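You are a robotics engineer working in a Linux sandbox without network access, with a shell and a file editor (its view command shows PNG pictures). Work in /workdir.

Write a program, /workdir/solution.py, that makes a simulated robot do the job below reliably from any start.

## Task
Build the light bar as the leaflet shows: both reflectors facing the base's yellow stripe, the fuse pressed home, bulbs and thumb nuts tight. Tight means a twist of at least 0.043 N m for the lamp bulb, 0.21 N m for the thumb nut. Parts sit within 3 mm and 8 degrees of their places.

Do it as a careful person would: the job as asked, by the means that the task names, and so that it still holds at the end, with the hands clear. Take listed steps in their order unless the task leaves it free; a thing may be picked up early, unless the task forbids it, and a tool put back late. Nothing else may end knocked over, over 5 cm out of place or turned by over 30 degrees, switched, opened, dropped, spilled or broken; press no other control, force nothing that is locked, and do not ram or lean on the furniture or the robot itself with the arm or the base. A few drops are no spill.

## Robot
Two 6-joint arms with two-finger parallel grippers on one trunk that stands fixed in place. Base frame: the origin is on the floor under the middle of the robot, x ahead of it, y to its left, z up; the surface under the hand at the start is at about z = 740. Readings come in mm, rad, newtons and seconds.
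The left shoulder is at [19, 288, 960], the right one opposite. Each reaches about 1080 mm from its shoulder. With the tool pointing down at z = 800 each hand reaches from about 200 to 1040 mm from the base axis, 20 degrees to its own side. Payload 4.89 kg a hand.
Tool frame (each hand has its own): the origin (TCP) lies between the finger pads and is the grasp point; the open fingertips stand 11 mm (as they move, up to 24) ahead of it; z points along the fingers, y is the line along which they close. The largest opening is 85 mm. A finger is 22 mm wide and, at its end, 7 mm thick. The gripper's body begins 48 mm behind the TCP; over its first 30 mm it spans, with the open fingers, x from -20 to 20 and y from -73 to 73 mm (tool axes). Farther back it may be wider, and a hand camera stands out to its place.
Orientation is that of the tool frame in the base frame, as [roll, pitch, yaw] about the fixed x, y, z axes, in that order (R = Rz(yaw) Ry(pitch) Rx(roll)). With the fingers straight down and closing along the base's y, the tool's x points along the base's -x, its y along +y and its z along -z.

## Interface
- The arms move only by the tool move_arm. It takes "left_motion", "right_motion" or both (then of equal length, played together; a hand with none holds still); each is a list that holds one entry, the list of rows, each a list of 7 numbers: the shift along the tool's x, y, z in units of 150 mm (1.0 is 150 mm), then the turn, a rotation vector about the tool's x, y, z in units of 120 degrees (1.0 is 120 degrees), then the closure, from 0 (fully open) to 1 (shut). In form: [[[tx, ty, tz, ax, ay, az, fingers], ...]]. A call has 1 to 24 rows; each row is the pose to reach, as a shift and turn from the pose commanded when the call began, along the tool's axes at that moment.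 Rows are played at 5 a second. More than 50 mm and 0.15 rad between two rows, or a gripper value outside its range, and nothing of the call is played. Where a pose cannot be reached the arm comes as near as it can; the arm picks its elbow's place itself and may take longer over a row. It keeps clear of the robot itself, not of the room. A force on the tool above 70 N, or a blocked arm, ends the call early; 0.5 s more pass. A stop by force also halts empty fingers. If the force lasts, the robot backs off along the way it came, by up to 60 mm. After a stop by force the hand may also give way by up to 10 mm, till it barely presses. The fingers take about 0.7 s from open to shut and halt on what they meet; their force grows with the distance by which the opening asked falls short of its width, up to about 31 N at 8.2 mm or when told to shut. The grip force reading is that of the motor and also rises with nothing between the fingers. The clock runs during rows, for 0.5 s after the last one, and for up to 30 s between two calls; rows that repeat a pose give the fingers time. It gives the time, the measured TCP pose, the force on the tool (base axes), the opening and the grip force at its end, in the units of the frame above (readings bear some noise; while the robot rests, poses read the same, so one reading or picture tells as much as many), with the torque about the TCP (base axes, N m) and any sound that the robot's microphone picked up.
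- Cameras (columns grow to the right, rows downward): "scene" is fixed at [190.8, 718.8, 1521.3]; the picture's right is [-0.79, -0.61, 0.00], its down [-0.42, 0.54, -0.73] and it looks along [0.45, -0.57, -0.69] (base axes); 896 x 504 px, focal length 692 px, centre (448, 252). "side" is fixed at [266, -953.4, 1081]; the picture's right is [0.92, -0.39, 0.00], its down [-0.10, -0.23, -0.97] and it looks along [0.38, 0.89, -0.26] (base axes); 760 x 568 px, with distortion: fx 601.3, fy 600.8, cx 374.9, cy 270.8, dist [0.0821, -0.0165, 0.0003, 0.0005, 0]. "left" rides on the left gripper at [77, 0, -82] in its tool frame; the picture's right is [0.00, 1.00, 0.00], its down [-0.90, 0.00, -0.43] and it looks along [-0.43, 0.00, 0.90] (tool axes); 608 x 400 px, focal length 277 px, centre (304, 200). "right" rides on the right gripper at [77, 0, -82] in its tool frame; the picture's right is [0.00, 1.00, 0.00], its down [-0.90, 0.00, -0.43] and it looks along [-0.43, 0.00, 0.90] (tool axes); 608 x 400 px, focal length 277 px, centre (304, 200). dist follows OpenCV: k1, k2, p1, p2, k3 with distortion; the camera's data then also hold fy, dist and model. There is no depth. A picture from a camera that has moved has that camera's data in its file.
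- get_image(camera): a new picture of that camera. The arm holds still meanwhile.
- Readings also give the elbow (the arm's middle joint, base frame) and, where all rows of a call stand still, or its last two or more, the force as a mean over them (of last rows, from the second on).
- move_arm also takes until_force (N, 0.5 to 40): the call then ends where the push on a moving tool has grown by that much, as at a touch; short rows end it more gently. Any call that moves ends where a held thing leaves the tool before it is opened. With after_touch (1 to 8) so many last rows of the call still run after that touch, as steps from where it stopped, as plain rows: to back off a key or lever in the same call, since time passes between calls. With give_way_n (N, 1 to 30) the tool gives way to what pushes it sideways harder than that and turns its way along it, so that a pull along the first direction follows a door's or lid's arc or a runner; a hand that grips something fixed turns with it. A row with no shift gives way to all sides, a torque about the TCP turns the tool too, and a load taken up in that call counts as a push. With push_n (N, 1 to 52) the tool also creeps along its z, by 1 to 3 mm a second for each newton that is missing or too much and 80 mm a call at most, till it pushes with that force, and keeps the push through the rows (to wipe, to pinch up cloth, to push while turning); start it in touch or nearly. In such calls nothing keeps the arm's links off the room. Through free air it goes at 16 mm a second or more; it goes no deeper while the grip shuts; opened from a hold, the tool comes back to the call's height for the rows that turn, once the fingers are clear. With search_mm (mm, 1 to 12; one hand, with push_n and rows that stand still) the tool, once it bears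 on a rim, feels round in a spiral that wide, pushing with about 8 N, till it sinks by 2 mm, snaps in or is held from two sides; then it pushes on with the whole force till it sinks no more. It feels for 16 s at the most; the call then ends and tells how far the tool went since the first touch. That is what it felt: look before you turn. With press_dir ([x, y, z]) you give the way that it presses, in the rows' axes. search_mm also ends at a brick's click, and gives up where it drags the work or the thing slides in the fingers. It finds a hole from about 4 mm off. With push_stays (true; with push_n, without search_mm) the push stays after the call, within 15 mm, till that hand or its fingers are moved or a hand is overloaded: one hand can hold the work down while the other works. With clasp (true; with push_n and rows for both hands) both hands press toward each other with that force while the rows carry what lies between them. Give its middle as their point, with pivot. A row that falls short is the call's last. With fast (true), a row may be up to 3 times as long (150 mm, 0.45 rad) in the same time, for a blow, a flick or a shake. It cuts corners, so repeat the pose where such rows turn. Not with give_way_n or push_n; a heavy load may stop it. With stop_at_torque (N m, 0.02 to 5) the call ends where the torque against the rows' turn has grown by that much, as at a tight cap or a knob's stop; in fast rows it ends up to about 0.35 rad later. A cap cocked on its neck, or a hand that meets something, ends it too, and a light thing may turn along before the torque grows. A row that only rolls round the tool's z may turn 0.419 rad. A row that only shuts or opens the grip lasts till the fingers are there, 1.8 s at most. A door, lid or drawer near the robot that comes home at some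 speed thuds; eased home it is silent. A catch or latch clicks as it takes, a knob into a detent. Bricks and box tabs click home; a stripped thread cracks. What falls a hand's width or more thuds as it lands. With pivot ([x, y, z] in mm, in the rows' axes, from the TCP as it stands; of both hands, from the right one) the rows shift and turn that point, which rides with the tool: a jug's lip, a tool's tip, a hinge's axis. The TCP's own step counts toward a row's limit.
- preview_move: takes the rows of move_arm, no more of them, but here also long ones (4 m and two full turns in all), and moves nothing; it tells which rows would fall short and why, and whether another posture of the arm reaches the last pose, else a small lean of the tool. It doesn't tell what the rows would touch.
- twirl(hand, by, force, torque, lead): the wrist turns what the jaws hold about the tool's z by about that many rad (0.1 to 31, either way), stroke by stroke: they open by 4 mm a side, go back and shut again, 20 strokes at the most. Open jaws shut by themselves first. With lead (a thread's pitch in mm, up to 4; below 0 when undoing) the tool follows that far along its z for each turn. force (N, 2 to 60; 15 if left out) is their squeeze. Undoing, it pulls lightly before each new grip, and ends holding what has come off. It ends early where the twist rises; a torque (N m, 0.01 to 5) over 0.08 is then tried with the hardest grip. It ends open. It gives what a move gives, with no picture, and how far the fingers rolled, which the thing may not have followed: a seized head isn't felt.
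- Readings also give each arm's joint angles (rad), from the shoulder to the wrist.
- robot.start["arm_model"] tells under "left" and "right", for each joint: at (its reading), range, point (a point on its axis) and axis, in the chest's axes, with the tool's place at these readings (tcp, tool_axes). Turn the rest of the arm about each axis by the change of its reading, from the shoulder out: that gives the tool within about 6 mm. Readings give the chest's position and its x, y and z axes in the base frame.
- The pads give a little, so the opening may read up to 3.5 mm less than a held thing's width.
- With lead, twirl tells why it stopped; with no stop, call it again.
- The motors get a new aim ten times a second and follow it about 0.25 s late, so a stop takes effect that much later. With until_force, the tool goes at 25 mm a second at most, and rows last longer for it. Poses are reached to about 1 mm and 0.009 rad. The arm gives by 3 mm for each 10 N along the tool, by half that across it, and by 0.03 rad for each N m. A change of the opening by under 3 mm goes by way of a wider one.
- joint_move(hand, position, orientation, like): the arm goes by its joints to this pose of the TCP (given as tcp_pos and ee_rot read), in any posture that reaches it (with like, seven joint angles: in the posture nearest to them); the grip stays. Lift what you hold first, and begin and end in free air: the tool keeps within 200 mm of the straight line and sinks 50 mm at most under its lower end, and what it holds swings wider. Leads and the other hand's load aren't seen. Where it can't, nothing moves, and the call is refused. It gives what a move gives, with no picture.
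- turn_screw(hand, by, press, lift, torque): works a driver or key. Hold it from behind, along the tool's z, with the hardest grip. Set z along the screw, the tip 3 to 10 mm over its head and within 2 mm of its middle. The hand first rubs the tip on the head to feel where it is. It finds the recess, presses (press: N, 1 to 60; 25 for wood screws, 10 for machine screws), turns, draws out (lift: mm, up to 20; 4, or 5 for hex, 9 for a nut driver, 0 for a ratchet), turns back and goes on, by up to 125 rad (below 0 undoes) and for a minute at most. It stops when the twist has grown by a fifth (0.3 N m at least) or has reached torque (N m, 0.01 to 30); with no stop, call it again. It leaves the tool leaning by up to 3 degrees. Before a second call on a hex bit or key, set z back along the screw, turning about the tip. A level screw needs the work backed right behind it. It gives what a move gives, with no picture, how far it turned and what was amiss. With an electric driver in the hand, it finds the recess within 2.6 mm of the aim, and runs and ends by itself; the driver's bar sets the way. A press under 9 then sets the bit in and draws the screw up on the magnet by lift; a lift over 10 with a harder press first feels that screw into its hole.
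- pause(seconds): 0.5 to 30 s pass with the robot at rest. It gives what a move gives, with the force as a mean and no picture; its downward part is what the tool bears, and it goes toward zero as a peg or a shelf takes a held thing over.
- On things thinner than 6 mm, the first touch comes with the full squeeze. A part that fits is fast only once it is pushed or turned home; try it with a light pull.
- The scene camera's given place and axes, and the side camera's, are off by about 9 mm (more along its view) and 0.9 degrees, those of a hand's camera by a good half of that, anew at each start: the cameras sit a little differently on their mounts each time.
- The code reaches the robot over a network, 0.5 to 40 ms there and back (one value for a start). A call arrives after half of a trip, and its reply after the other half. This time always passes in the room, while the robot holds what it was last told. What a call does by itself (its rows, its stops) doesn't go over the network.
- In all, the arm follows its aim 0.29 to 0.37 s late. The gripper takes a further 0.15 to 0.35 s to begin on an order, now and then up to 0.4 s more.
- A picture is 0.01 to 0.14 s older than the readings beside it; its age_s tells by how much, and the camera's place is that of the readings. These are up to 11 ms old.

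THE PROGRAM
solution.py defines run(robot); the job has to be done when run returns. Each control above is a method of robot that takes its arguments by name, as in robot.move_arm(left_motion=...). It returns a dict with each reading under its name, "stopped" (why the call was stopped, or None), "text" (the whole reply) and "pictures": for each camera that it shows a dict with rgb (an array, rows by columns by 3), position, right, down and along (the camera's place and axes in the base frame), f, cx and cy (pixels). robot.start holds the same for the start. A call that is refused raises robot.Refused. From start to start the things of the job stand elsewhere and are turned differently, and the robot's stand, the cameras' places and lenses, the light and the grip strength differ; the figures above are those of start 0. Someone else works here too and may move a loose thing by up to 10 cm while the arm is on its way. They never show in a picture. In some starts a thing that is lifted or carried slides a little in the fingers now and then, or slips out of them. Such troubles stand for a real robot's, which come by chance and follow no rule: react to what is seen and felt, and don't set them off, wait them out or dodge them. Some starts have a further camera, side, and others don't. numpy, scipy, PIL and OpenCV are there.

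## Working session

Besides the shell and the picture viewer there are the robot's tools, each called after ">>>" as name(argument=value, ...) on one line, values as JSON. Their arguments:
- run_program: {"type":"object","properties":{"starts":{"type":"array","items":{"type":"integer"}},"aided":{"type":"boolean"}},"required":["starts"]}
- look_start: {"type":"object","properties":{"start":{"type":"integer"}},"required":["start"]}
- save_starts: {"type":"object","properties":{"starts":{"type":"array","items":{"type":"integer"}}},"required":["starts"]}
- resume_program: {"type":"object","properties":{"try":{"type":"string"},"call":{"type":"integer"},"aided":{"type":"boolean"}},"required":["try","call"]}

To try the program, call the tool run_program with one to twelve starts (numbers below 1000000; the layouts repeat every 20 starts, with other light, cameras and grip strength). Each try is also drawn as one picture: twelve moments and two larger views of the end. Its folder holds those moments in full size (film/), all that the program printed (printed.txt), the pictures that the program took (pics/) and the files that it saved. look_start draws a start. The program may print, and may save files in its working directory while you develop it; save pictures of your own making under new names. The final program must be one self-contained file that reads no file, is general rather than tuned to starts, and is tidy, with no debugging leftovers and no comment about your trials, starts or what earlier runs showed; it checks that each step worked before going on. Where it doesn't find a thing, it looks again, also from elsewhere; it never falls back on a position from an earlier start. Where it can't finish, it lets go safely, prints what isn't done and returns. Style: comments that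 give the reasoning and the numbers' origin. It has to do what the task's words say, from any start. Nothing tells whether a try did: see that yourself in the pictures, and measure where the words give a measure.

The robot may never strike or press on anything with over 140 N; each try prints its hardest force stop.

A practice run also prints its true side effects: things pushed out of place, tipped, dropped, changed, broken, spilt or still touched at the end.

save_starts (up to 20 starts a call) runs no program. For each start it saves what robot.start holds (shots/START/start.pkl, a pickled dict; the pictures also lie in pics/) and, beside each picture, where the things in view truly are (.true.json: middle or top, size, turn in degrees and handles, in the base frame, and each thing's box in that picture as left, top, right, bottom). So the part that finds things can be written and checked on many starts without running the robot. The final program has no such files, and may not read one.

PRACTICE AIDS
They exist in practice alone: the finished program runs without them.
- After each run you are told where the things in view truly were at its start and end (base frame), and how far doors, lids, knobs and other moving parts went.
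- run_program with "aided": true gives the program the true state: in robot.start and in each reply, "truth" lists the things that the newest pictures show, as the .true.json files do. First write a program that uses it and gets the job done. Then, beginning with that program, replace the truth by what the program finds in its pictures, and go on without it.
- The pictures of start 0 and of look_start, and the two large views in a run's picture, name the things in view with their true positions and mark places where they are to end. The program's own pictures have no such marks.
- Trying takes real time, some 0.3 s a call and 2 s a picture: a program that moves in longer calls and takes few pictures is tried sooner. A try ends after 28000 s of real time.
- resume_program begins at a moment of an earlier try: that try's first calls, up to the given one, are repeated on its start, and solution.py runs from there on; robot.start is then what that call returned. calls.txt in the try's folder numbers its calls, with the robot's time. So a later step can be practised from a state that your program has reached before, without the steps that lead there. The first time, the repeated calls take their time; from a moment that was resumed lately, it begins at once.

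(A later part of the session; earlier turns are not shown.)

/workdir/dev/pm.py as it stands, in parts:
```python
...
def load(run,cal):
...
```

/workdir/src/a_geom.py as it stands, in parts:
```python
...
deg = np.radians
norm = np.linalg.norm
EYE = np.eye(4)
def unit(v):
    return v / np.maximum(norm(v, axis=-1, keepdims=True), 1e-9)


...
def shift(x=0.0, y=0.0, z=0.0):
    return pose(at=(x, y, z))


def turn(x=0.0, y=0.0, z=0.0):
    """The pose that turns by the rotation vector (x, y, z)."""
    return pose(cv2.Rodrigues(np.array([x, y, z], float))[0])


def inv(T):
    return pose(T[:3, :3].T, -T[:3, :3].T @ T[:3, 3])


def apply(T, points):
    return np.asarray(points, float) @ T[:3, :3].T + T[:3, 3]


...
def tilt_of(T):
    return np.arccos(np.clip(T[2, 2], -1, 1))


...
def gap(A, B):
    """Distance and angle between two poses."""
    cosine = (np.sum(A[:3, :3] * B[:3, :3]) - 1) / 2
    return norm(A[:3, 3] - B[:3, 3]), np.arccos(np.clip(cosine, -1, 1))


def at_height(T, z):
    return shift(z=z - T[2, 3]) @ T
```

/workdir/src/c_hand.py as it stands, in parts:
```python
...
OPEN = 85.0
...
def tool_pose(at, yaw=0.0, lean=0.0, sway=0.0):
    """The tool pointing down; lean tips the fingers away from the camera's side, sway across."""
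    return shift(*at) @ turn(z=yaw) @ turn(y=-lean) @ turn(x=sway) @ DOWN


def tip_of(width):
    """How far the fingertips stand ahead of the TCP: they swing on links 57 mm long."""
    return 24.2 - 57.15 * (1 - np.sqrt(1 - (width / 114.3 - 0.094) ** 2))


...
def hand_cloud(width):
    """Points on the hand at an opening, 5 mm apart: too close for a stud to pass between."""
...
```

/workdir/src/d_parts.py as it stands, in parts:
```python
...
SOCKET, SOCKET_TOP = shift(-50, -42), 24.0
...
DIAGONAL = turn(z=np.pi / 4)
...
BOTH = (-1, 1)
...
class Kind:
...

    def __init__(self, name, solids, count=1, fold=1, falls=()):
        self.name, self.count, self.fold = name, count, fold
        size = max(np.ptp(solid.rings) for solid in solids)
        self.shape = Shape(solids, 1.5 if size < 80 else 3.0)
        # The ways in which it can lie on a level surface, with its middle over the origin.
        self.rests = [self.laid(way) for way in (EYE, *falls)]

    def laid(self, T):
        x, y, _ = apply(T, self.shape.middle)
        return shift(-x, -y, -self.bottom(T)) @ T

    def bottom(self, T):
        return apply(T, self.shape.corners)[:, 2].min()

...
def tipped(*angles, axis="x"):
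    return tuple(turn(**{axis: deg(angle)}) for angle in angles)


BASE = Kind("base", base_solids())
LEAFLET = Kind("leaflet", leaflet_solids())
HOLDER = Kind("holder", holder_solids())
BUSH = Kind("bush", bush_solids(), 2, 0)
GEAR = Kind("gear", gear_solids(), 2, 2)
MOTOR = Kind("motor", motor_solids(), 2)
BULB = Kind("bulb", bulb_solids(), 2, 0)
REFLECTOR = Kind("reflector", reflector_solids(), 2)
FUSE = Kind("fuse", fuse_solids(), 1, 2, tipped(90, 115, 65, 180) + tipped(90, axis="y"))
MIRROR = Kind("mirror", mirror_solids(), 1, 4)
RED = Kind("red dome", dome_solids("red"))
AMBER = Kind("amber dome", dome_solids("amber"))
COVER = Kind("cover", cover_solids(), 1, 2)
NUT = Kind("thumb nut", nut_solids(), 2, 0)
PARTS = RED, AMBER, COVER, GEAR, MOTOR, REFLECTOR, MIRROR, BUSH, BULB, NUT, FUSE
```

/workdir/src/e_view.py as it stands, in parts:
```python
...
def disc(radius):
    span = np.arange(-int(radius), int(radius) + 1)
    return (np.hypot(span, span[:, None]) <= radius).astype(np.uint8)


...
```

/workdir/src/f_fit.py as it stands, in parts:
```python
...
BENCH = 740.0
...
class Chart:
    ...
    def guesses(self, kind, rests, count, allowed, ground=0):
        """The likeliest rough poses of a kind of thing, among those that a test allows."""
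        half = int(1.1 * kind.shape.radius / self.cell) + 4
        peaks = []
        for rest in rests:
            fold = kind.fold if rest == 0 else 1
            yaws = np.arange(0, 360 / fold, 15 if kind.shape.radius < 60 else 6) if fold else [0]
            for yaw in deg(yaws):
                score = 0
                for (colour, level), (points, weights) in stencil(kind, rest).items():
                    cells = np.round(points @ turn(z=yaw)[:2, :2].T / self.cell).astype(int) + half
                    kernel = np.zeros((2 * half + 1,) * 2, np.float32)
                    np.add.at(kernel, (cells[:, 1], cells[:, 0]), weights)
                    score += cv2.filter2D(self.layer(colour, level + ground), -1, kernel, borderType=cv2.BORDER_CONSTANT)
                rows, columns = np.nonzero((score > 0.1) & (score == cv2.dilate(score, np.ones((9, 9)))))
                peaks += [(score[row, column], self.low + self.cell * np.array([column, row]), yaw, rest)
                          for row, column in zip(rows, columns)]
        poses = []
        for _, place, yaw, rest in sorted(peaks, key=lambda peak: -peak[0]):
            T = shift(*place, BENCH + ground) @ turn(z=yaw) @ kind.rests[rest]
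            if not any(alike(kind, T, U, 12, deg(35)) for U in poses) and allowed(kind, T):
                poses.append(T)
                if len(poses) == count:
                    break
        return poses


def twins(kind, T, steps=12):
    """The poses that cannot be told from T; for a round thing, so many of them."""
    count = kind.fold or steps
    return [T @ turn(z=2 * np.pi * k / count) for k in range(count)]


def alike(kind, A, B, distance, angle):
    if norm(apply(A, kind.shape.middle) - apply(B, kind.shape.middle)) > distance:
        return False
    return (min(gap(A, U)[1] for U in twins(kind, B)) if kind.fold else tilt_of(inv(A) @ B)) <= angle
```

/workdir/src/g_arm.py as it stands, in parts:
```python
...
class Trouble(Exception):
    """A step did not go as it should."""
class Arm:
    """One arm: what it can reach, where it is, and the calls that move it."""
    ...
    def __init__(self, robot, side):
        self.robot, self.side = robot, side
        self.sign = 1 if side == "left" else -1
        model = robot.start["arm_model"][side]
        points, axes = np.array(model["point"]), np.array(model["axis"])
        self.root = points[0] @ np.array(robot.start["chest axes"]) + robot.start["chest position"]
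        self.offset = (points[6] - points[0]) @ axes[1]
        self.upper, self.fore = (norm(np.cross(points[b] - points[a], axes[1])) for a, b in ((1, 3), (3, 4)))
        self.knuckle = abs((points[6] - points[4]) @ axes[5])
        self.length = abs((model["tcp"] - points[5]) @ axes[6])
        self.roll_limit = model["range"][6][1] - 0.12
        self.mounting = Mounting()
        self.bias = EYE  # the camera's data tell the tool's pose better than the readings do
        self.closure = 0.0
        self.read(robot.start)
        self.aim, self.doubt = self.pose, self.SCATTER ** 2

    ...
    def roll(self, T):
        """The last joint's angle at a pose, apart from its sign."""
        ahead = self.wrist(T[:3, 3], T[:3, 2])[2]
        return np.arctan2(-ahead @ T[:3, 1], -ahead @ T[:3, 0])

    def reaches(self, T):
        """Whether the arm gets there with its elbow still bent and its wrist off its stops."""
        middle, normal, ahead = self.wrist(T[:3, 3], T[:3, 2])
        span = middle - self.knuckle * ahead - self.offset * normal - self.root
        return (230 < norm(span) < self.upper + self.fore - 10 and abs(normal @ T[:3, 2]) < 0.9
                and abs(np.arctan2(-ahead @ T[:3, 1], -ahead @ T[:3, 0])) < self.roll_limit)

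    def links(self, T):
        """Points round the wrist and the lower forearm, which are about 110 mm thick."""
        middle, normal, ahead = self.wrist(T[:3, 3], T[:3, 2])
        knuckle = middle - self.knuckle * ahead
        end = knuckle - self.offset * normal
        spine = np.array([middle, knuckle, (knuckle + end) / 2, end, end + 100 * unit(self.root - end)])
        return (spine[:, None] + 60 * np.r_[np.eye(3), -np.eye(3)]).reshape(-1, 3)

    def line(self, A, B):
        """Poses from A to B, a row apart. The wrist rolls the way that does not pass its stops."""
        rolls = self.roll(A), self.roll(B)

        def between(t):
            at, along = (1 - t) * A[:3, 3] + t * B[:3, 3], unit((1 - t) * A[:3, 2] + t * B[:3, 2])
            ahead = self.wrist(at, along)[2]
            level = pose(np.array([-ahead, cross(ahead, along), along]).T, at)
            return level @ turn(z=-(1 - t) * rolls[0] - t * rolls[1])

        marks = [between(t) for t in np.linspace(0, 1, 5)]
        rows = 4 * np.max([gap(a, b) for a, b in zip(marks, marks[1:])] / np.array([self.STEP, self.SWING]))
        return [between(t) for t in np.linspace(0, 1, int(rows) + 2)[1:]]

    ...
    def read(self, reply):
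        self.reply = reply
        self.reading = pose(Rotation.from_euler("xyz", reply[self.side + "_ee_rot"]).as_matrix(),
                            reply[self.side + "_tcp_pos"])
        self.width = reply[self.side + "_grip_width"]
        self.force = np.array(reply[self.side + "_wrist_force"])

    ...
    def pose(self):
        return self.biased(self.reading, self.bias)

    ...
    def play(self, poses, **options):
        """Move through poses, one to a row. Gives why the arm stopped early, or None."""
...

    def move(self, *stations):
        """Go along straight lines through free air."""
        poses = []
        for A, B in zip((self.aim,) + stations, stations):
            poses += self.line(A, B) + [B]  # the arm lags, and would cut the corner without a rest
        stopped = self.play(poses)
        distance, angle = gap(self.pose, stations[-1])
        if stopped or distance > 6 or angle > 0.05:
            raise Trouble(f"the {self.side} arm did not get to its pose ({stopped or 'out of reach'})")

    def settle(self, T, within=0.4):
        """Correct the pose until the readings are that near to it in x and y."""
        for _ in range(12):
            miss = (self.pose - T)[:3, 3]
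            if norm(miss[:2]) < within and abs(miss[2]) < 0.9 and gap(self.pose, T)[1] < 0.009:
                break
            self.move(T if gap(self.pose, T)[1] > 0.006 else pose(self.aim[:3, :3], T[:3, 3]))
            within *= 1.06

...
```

```bash
cd /workdir && python - <<'EOF'
p='src/g_arm.py';s=open(p).read()
s=s.replace('''    def line(self, A, B):''','''    def line(self, A, B, step=STEP):''').replace("np.array([self.STEP, self.SWING]))","np.array([step, self.SWING]))")
a=s.index('    def move(self, *stations)');b=s.index('    def settle')
s=s[:a]+'''    def follow(self, poses):
        """Go through free air. The arm lags after a long way, and is then sent to the last pose again."""
        stopped = self.play(poses + poses[-1:])
        if not stopped and 3 < gap(self.pose, poses[-1])[0] < 25:
            stopped = self.play(self.line(self.aim, poses[-1]))
        distance, angle = gap(self.pose, poses[-1])
        if stopped or distance > 6 or angle > 0.05:
            raise Trouble(f"the {self.side} arm did not get to its pose ({stopped or 'out of reach'})")

    def move(self, T, step=STEP):
        self.follow(self.line(self.aim, T, step))

    def feel(self, T, force=4):
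        """Go slowly toward a pose. Gives whether the tool met something on the way."""
        return bool(self.play(self.line(self.aim, T, 20), until_force=force))

    def push(self, depth, force, **options):
        """Creep straight down by up to a depth, till the tool bears a force. Unlike a move, this adds no scatter."""
        rows = min(22, 3 + int(depth / 3))  # it creeps at 16 mm a second, and there are 5 rows to a second
        self.play([self.aim] * rows, push_n=force, press_dir=[float(v) for v in -self.aim[2, :3]], **options)

'''+s[b:]
s=s.replace('''        self.closure = 0.0
''','''        self.closure = 0.0
        self.load, self.in_hand = None, EYE  # the thing that it holds, and that thing's pose in the tool frame
''')
open(p,'w').write(s)
EOF
cat > src/h_world.py <<'EOF'
# ---------------------------------------------------------------------------
# What is known of the bench, and how the hands get about over it
# ---------------------------------------------------------------------------

class Thing:
    """A thing with its last known pose."""

    def __init__(self, kind):
        self.kind, self.pose = kind, None
        self.lost = True
        self.seated = False


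class Relief:
    """How high things stand on the bench, as a map with cells of 1 mm. Whatever is above it can rise freely."""

    LOW, SIZE = np.array([150, -900]), np.array([1150, 1800])

    def __init__(self, bodies):
        top = np.full(self.SIZE, BENCH, np.float32)
        for shape, T in bodies:
            points = apply(T, shape.cloud)
            np.maximum.at(top, self.cells(points), np.float32(points[:, 2]))
        self.maps = {0: cv2.morphologyEx(top, cv2.MORPH_CLOSE, np.ones((5, 5)))}

    def cells(self, points):
        return tuple(np.clip(points[:, :2] - self.LOW, 0, self.SIZE - 1).astype(int).T)

    def headroom(self, points, margin):
        """By how much some points clear all that stands within a margin of them."""
        if margin not in self.maps:
            self.maps[margin] = cv2.dilate(self.maps[0], disc(min(margin, 4)), iterations=max(1, int(margin / 4)))
        return np.min(points[:, 2] - self.maps[margin][self.cells(points)])


class Bench:
    def __init__(self):
        self.base, self.leaflet, self.holder = Thing(BASE), Thing(LEAFLET), Thing(HOLDER)
        self.parts = [Thing(kind) for kind in PARTS for _ in range(kind.count)]
        self.things = [self.base, self.leaflet, self.holder, *self.parts]
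        self.outline = None

    def bodies(self, *but):
        return [(thing.kind.shape, thing.pose) for thing in self.things if not thing.lost and thing not in but]

    def relief(self, *but):
        return Relief(self.bodies(*but))

    def inside(self, point):
        """How far a point lies within the bench's edges."""
        return cv2.pointPolygonTest(self.outline, (float(point[0]), float(point[1])), True)

    def place(self, thing, T):
        """Note where a thing has been seen. The base is loose too, and takes its parts along."""
        if thing is self.base:
            for part in self.parts:
                if part.seated:
                    part.pose = T @ inv(thing.pose) @ part.pose
        thing.pose, thing.lost = T, False


BERTH, CLEAR = 20, 15  # mm kept beside and under a travelling hand, which cuts corners


def clear_height(arm, T, cloud, relief):
    """How high the tool must be to travel at a pose; the cloud is the hand with its load."""
    return T[2, 3] + max(0.0, CLEAR - relief.headroom(np.r_[apply(T, cloud), arm.links(T)], BERTH))


class Pilot:
    """Takes the hands from place to place. One works at a time, while the other waits at its own side."""

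    def __init__(self, robot, bench):
        self.bench = bench
        self.arms = [Arm(robot, "left"), Arm(robot, "right")]
        self.parked = set()

    def park(self, arm):
        if arm not in self.parked:
            self.fly(arm, tool_pose((420, arm.sign * 560, 1050)))
            self.parked.add(arm)

    def travel(self, arm, goal):
        """Go to a pose, or to as near above it as is safe at speed."""
        self.park(self.arms[arm is self.arms[0]])
        self.parked.discard(arm)
        self.fly(arm, goal)

    def rise(self, arm):
        self.fly(arm, arm.aim)

    def fly(self, arm, goal):
        """Go straight up, and then over things no higher than needed: what slips out should not fall far."""
        relief, cloud = self.bench.relief(arm.load), hand_cloud(round(np.clip(arm.width, 0, OPEN)))
        if arm.load:
            cloud = np.r_[cloud, apply(arm.in_hand, arm.load.kind.shape.points)]
        path = [arm.aim] + arm.line(arm.aim, goal, 35)
        for _ in range(12):
            heights = np.array([clear_height(arm, T, cloud, relief) for T in path])
            heights = np.maximum.reduce([heights, np.r_[heights[1:], 0], np.r_[0, heights[:-2], 0]])
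            ridge = np.minimum(np.maximum.accumulate(heights), np.maximum.accumulate(heights[::-1])[::-1])
            stations = [at_height(T, z) for T, z in zip(path, ridge)]
            beyond = [k for k, T in enumerate(stations) if not arm.reaches(T)]
            for k in beyond:  # the higher the hand, the less far it reaches
                path[k] = shift(*5 * unit((arm.root - path[k][:3, 3])[:2])) @ path[k]
            if not beyond:
                break
        free = at_height(arm.aim, clear_height(arm, arm.aim, cloud, relief))
        poses = arm.line(arm.aim, free, 12) + [free]
        for A, B in zip([free] + stations, stations):
            poses += arm.line(A, B)
        arm.follow(poses)


EOF
cat > src/i_plan.py <<'EOF'
# ---------------------------------------------------------------------------
# Choosing grips
# ---------------------------------------------------------------------------

# The pads meet a part either side of a point, closing along its y turned by yaw, across a width.
# Their tips pass the point by up to a bite, and stay above the height low, under which the seat is in the way.
# Before and after, they stand open by play more. The tool may lean about the line of closing, by these degrees.
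Pinch = namedtuple("Pinch", "point yaw width bite low play leans cost", defaults=[0, 16, (0, -12, 12, -24, 24), 0])
Move = namedtuple("Move", "cost arm pinch start grip goal")

ACROSS = np.pi / 2
WIDE = 0, -10, 10, -20, 20, -30, 30, -40, 40
ROUND = tuple(range(-165, 181, 15))
DOME_PINCHES = [Pinch((7.5, 0, 102), 0, 10, 8, 93.5, 20, WIDE), Pinch((7.5, 0, 102), ACROSS, 72, 8, 93.5, 13, WIDE, 0.8)]
PINCHES = {
    BUSH: [Pinch((0, 0, 5), 0, 32.6, 4)],
    GEAR: [Pinch((0, 0, 5), deg(yaw), 55, 4, cost=abs(yaw) / 200) for yaw in (0, -45, 45, 90)],
    MOTOR: [Pinch((0, 18.5, 12), ACROSS, 24, 6, 4.5, 12, WIDE), Pinch((0, 18.5, 15), 0, 30, 4, 10.5, 9, WIDE, 0.4)],
    BULB: [Pinch((0, 0, 32), 0, 19, 7, leans=ROUND)],
    REFLECTOR: [Pinch((0, 7, 51), ACROSS, 52, 9)],
    FUSE: [Pinch((0, 0, 21), ACROSS, 29, 6, 4, 10, ROUND), Pinch((0, 0, 21), 0, 9, 6, 10, 12, ROUND)],
    MIRROR: [Pinch((0, 0, 61), 0, 26, 7, leans=ROUND)],
    RED: DOME_PINCHES,
    AMBER: DOME_PINCHES,
    COVER: [Pinch((0, 0, 95), 0, 10, 6, 88, 14, WIDE), Pinch((0, 0, 95), ACROSS, 38, 6, 88, 14, WIDE, 0.8)],
    NUT: [Pinch((0, 0, 11), 0, 27, 5, 5, 12)],
}


def bite_above(T, floor):
    """How far the fingertips, 22 mm wide, may go on from a pose and still clear a floor by 1.5 mm."""
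    return (T[2, 3] - floor - 1.5 - 11 * abs(T[2, 0])) / -T[2, 2] if T[2, 2] < -0.6 else np.inf


def strain(arm, T):
    """How awkward a tool pose is. The fingers have to point down within 50 degrees, and to close about level."""
    if T[2, 2] > -0.64 or abs(T[2, 1]) > 0.4 or arm.sign * T[1, 3] < -320 or not arm.reaches(T):
        return np.inf
    return 1.5 * (np.pi - tilt_of(T)) + 0.03 * arm.roll(T) ** 2 + max(0.0, -arm.sign * T[1, 3]) / 800


class Planner:
    """Finds the arm and grip with which one thing gets from a pose to another."""

    def __init__(self, pilot, thing):
        self.pilot, self.kind = pilot, thing.kind
        self.relief = pilot.bench.relief(thing)

    def squeeze(self, arm, pinch, T, grip):
        """A cost for how near to other things the hand comes when it grips the thing at pose T."""
        tool, cloud = T @ grip, hand_cloud(round(min(OPEN, pinch.width + pinch.play)))
        points = np.r_[apply(tool, cloud), arm.links(tool)]
        body = np.r_[cloud[:, 2] < -10, np.ones(len(points) - len(cloud))]  # only the fingers may come close from above
        for margin, cost in ((8, 0.0), (4, 0.3), (1.5, 1.2)):
            if self.relief.headroom(points - np.outer(body, [0, 0, margin]), margin) > 0.3:
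                laden = np.r_[cloud, apply(inv(grip), self.kind.shape.points)]
                top = max(clear_height(arm, tool, laden, self.relief), tool[2, 3] + 35)
                return cost if arm.reaches(at_height(tool, top)) else np.inf
        return np.inf

    def picks(self, start, upright):
        """All reachable ways to grip the thing, with their strain."""
        floor = self.kind.bottom(start)
        for pinch in PINCHES[self.kind]:
            for lean, flip in itertools.product((0,) if upright else pinch.leans, (0, np.pi)):
                touch = tool_pose(pinch.point, pinch.yaw, deg(lean)) @ turn(z=flip)
                for T in twins(self.kind, start, 24):
                    if (T @ touch)[2, 2] < -0.64:
                        bite = min(pinch.bite, bite_above(T @ touch, floor), bite_above(touch, pinch.low))
                        grip = touch @ shift(z=round(bite, 1) - tip_of(pinch.width))
                        blind = 0.5 * (self.kind is REFLECTOR and flip > 0)  # from behind, its shell hides its foot
                        for arm in self.pilot.arms:
                            yield Move(strain(arm, T @ grip) + pinch.cost + blind, arm, pinch, T, grip, None)

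    def ending(self, move, goal):
        """The cost of the best way to set the thing down at a goal with a move's grip, and its pose there."""
        best = np.inf, goal
        options = [(strain(move.arm, T @ move.grip), T) for T in twins(self.kind, goal)]
        for cost, T in sorted(options, key=lambda option: option[0]):
            if cost < best[0] and (cost := cost + self.squeeze(move.arm, move.pinch, T, move.grip)) < best[0]:
                best = cost, T
        return best

    def direct(self, start, goal, upright=False, limit=np.inf):
        """The best single move, or None. With upright, the tool must lie along the thing's axis."""
        best, endings = None, {}
        for move in sorted(self.picks(start, upright), key=lambda move: move.cost):
            if move.cost >= limit:
                break
            key = move.arm, move.grip.tobytes()
            if key not in endings:
                endings[key] = self.ending(move, goal)
            cost = move.cost + endings[key][0]
            if cost < limit and (cost := cost + self.squeeze(move.arm, move.pinch, move.start, move.grip)) < limit:
                best, limit = move._replace(cost=cost, goal=endings[key][1]), cost
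        return best

    def spots(self, near):
        """A few free places on the bench, the roomy ones near a point first."""
        bench, size = self.pilot.bench, self.kind.shape.radius
        room = cv2.distanceTransform(np.uint8(self.relief.maps[0] < BENCH + 1), cv2.DIST_L2, 5)
        grid = np.mgrid[380:900:15, -600:601:15].reshape(2, -1).T
        room = np.minimum(room[self.relief.cells(grid)], [2 * bench.inside(point) - 50 for point in grid]) - size
        spots = []
        for k in np.argsort(norm(grid - near, axis=1) / 6 - np.minimum(room, 50)):
            if room[k] > 12 and bench.inside(grid[k]) > size and all(norm(grid[k] - spot) > 70 for spot in spots):
                spots.append(grid[k])
        return spots[:10]

    def halts(self, start, goal):
        """Groups of poses in which the thing can be set down, to be gripped anew or by the other hand."""
        holder = self.pilot.bench.holder
        if self.kind in STANDS and not holder.lost and tilt_of(start) > deg(30):
            yield [holder.pose @ stand for stand in STANDS[self.kind]]
        for spot in self.spots(goal[:2, 3] * [0.8, 0.5]):
            yield [shift(*spot, BENCH) @ turn(z=deg(yaw)) @ rest for rest in self.kind.steady
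                   for yaw in range(0, 360 if tilt_of(rest) > 0.1 else 360 // (self.kind.fold or 8), 45)]

    def next_move(self, start, goal, upright):
        """The move to the goal, or else the first of two."""
        best = self.direct(start, goal, upright)
        limit = best.cost - 2.5 if best else np.inf  # what the risks of another grip are worth
        for halts in self.halts(start, goal) if limit > 1 else ():
            for halt in halts:
                first = self.direct(start, halt, limit=limit)
                second = first and self.direct(halt, goal, upright, limit - first.cost)
                if second:
                    best, limit = first, first.cost + second.cost
            if limit < 3.5:
                break
        if not best:
            raise Trouble(f"neither hand can take the {self.kind.name} to its place")
        return best


EOF
python - <<'EOF'
p='/workdir/src/d_parts.py';s=open(p).read()
s=s.replace("count=1, fold=1, falls=()):","count=1, fold=1, steady=(EYE,), falls=()):")
s=s.replace('''        # The ways in which it can lie on a level surface, with its middle over the origin.
        self.rests = [self.laid(way) for way in (EYE, *falls)]''','''        # The ways in which it may be laid down, and all in which it may be found, with its middle over the origin.
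        self.steady = [self.laid(way) for way in steady]
        self.rests = self.steady + [self.laid(way) for way in falls]''')
s=s.replace('tipped(90, 115, 65, 180) + tipped(90, axis="y"))','tipped(90), tipped(0, 115, 65, 180) + tipped(90, axis="y"))')
s=s.replace('''MIRROR, BUSH, BULB, NUT, FUSE
''','''MIRROR, BUSH, BULB, NUT, FUSE
STANDS = {FUSE: [shift(48.5, 0, 5)], BULB: [shift(0, 0, 5), shift(-50, 0, 5)]}  # in the holder's frame
''')
open(p,'w').write(s)
p='/workdir/src/f_fit.py';s=open(p).read()
s=s.replace("fold = kind.fold if rest == 0 else 1","fold = kind.fold if abs(kind.rests[rest][2, 2]) > 0.999 else 1")
open(p,'w').write(s)
EOF
cat > dev/t6.py <<'EOF'
from pm import *
import time,types
SE={BUSH:[shift(s*105,0,14) for s in BOTH],GEAR:[shift(s*105,0,24) for s in BOTH],MOTOR:[shift(s*71.5,24,19.5) for s in BOTH],BULB:[shift(s*105,0,37) for s in BOTH],REFLECTOR:[shift(s*105,0,34) for s in BOTH],
FUSE:[SOCKET@shift(z=14)],MIRROR:[DIAGONAL@shift(z=14)],RED:[shift(-96.5,0,14)@turn(z=np.pi)],AMBER:[shift(96.5,0,14)],COVER:[shift(z=22)],NUT:[shift(0,s*40,110) for s in BOTH]}
for s in map(int,sys.argv[1:]):
    o,found=pickle.load(open(f'/workdir/tmp/det{s}.pkl','rb'));b=Bench()
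    for n,T in found: b.place(next(t for t in b.things if t.kind.name==n and t.lost),T)
    B=b.base.pose;b.outline=np.float32(B[:2,3]+[[-240,-650],[450,-650],[450,650],[-240,650]])
    P=Pilot(types.SimpleNamespace(start=pickle.load(open(f'/workdir/shots/{s}/start.pkl','rb'))),b)
    print('== start',s)
    for k,seats in SE.items():
        for S,t in zip(sorted((B@S for S in seats),key=lambda T:T[1,3]),sorted((t for t in b.parts if t.kind is k),key=lambda t:t.pose[1,3])):
            for n in range(3):
                t0=time.time()
                try: m=Planner(P,t).next_move(t.pose,S,k in(BULB,NUT))
                except Trouble as e: print('   !!',e,t.pose[:3,3]);break
                fin=alike(k,m.goal,S,1,.1)
                if m.cost>.5 or not fin or n: print(f'  {k.name:10} {m.arm.side:5} c={m.cost:.2f} w={m.pinch.width} tilt {np.degrees(np.pi-tilt_of(m.start@m.grip)):.0f}/{np.degrees(np.pi-tilt_of(m.goal@m.grip)):.0f} roll {m.arm.roll(m.start@m.grip):.1f}/{m.arm.roll(m.goal@m.grip):.1f}',t.pose[:2,3].round(),'' if fin else f'-> {m.goal[:3,3].round()}',f'{time.time()-t0:.1f}s')
                t.pose=m.goal
                if fin: break
            t.pose=S
EOF
cd dev; python t6.py 0 1 4 8 11 15 17 18
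```

```text
== start 0
  motor      right c=1.74 w=24 tilt 30/30 roll 2.4/-0.2 [ 484. -267.]  0.4s
  motor      left  c=1.92 w=24 tilt 30/30 roll 1.2/0.3 [504. 258.]  0.1s
  fuse       left  c=3.02 w=29 tilt 49/45 roll -2.8/0.4 [608.  86.]  0.1s
== start 1
  bush       right c=0.65 w=32.6 tilt 12/12 roll -0.9/-0.1 [ 727. -378.]  0.2s
  motor      right c=1.61 w=24 tilt 30/30 roll -1.2/-0.1 [ 529. -223.]  0.1s
  motor      left  c=2.92 w=24 tilt 30/30 roll 1.4/0.4 [931. 190.]  0.1s
   !! neither hand can take the fuse to its place [ 535.16 -121.61  743.26]
== start 4
  motor      right c=2.19 w=24 tilt 30/30 roll -1.6/2.8 [ 596. -360.]  0.1s
  motor      left  c=2.20 w=30 tilt 10/10 roll 0.9/-1.3 [763. 239.]  0.1s
  fuse       right c=0.28 w=29 tilt 5/0 roll -1.9/-1.1 [ 809. -309.] -> [625. -80. 745.] 0.4s
  fuse       right c=2.41 w=29 tilt 45/45 roll -0.7/-0.5 [625. -80.]  0.1s
  amber dome right c=1.18 w=10 tilt 20/20 roll 0.8/-2.0 [1002. -348.]  0.1s
== start 8
  motor      right c=2.18 w=30 tilt 10/10 roll -0.8/1.2 [ 616. -235.]  0.1s
  motor      left  c=1.70 w=30 tilt 0/0 roll -0.5/1.7 [577. 369.]  0.1s
  fuse       left  c=2.89 w=29 tilt 48/45 roll 2.4/0.2 [687.  13.]  0.1s
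  red dome   left  c=2.89 w=72 tilt 40/40 roll -0.2/0.1 [1034.  289.]  0.2s
  cover      right c=0.61 w=10 tilt 10/10 roll -0.2/1.2 [ 712. -267.]  0.1s
== start 11
  motor      right c=2.35 w=30 tilt 10/10 roll 2.5/1.1 [ 505. -265.]  0.2s
  motor      left  c=1.67 w=24 tilt 30/30 roll 1.8/0.1 [562. 418.]  0.1s
  fuse       left  c=2.97 w=29 tilt 46/45 roll -0.3/-2.9 [577. -52.]  0.1s
== start 15
  motor      right c=2.29 w=24 tilt 20/20 roll 1.1/-0.4 [ 831. -481.]  0.1s
  motor      left  c=1.73 w=24 tilt 30/30 roll -2.3/0.3 [782. 367.]  0.1s
  fuse       left  c=2.49 w=29 tilt 50/45 roll 0.5/0.4 [746. 239.] -> [619.  12. 745.] 3.0s
  fuse       right c=1.30 w=9 tilt 0/0 roll 1.1/1.3 [619.  12.]  0.2s
  red dome   left  c=0.79 w=10 tilt 10/10 roll -0.1/2.1 [995. 362.]  0.1s
== start 17
  motor      right c=2.89 w=24 tilt 30/30 roll 2.0/-0.3 [ 450. -393.]  0.1s
  motor      left  c=1.65 w=24 tilt 30/30 roll 1.6/0.2 [685. 483.]  0.1s
== start 18
  bush       right c=1.92 w=32.6 tilt 12/12 roll -1.3/-0.4 [ 676. -138.]  0.5s
  motor      right c=2.20 w=30 tilt 10/10 roll -0.9/1.3 [ 815. -457.]  0.1s
  motor      left  c=1.90 w=24 tilt 30/30 roll -0.7/0.4 [576. 219.]  0.1s
  reflector  left  c=0.74 w=52 tilt 0/0 roll 0.2/-2.8 [701. 249.]  0.1s
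   !! neither hand can take the fuse to its place [ 668.26 -125.1   753.89]
  amber dome right c=1.15 w=10 tilt 20/20 roll 0.0/-1.8 [1008. -439.]  0.1s
```

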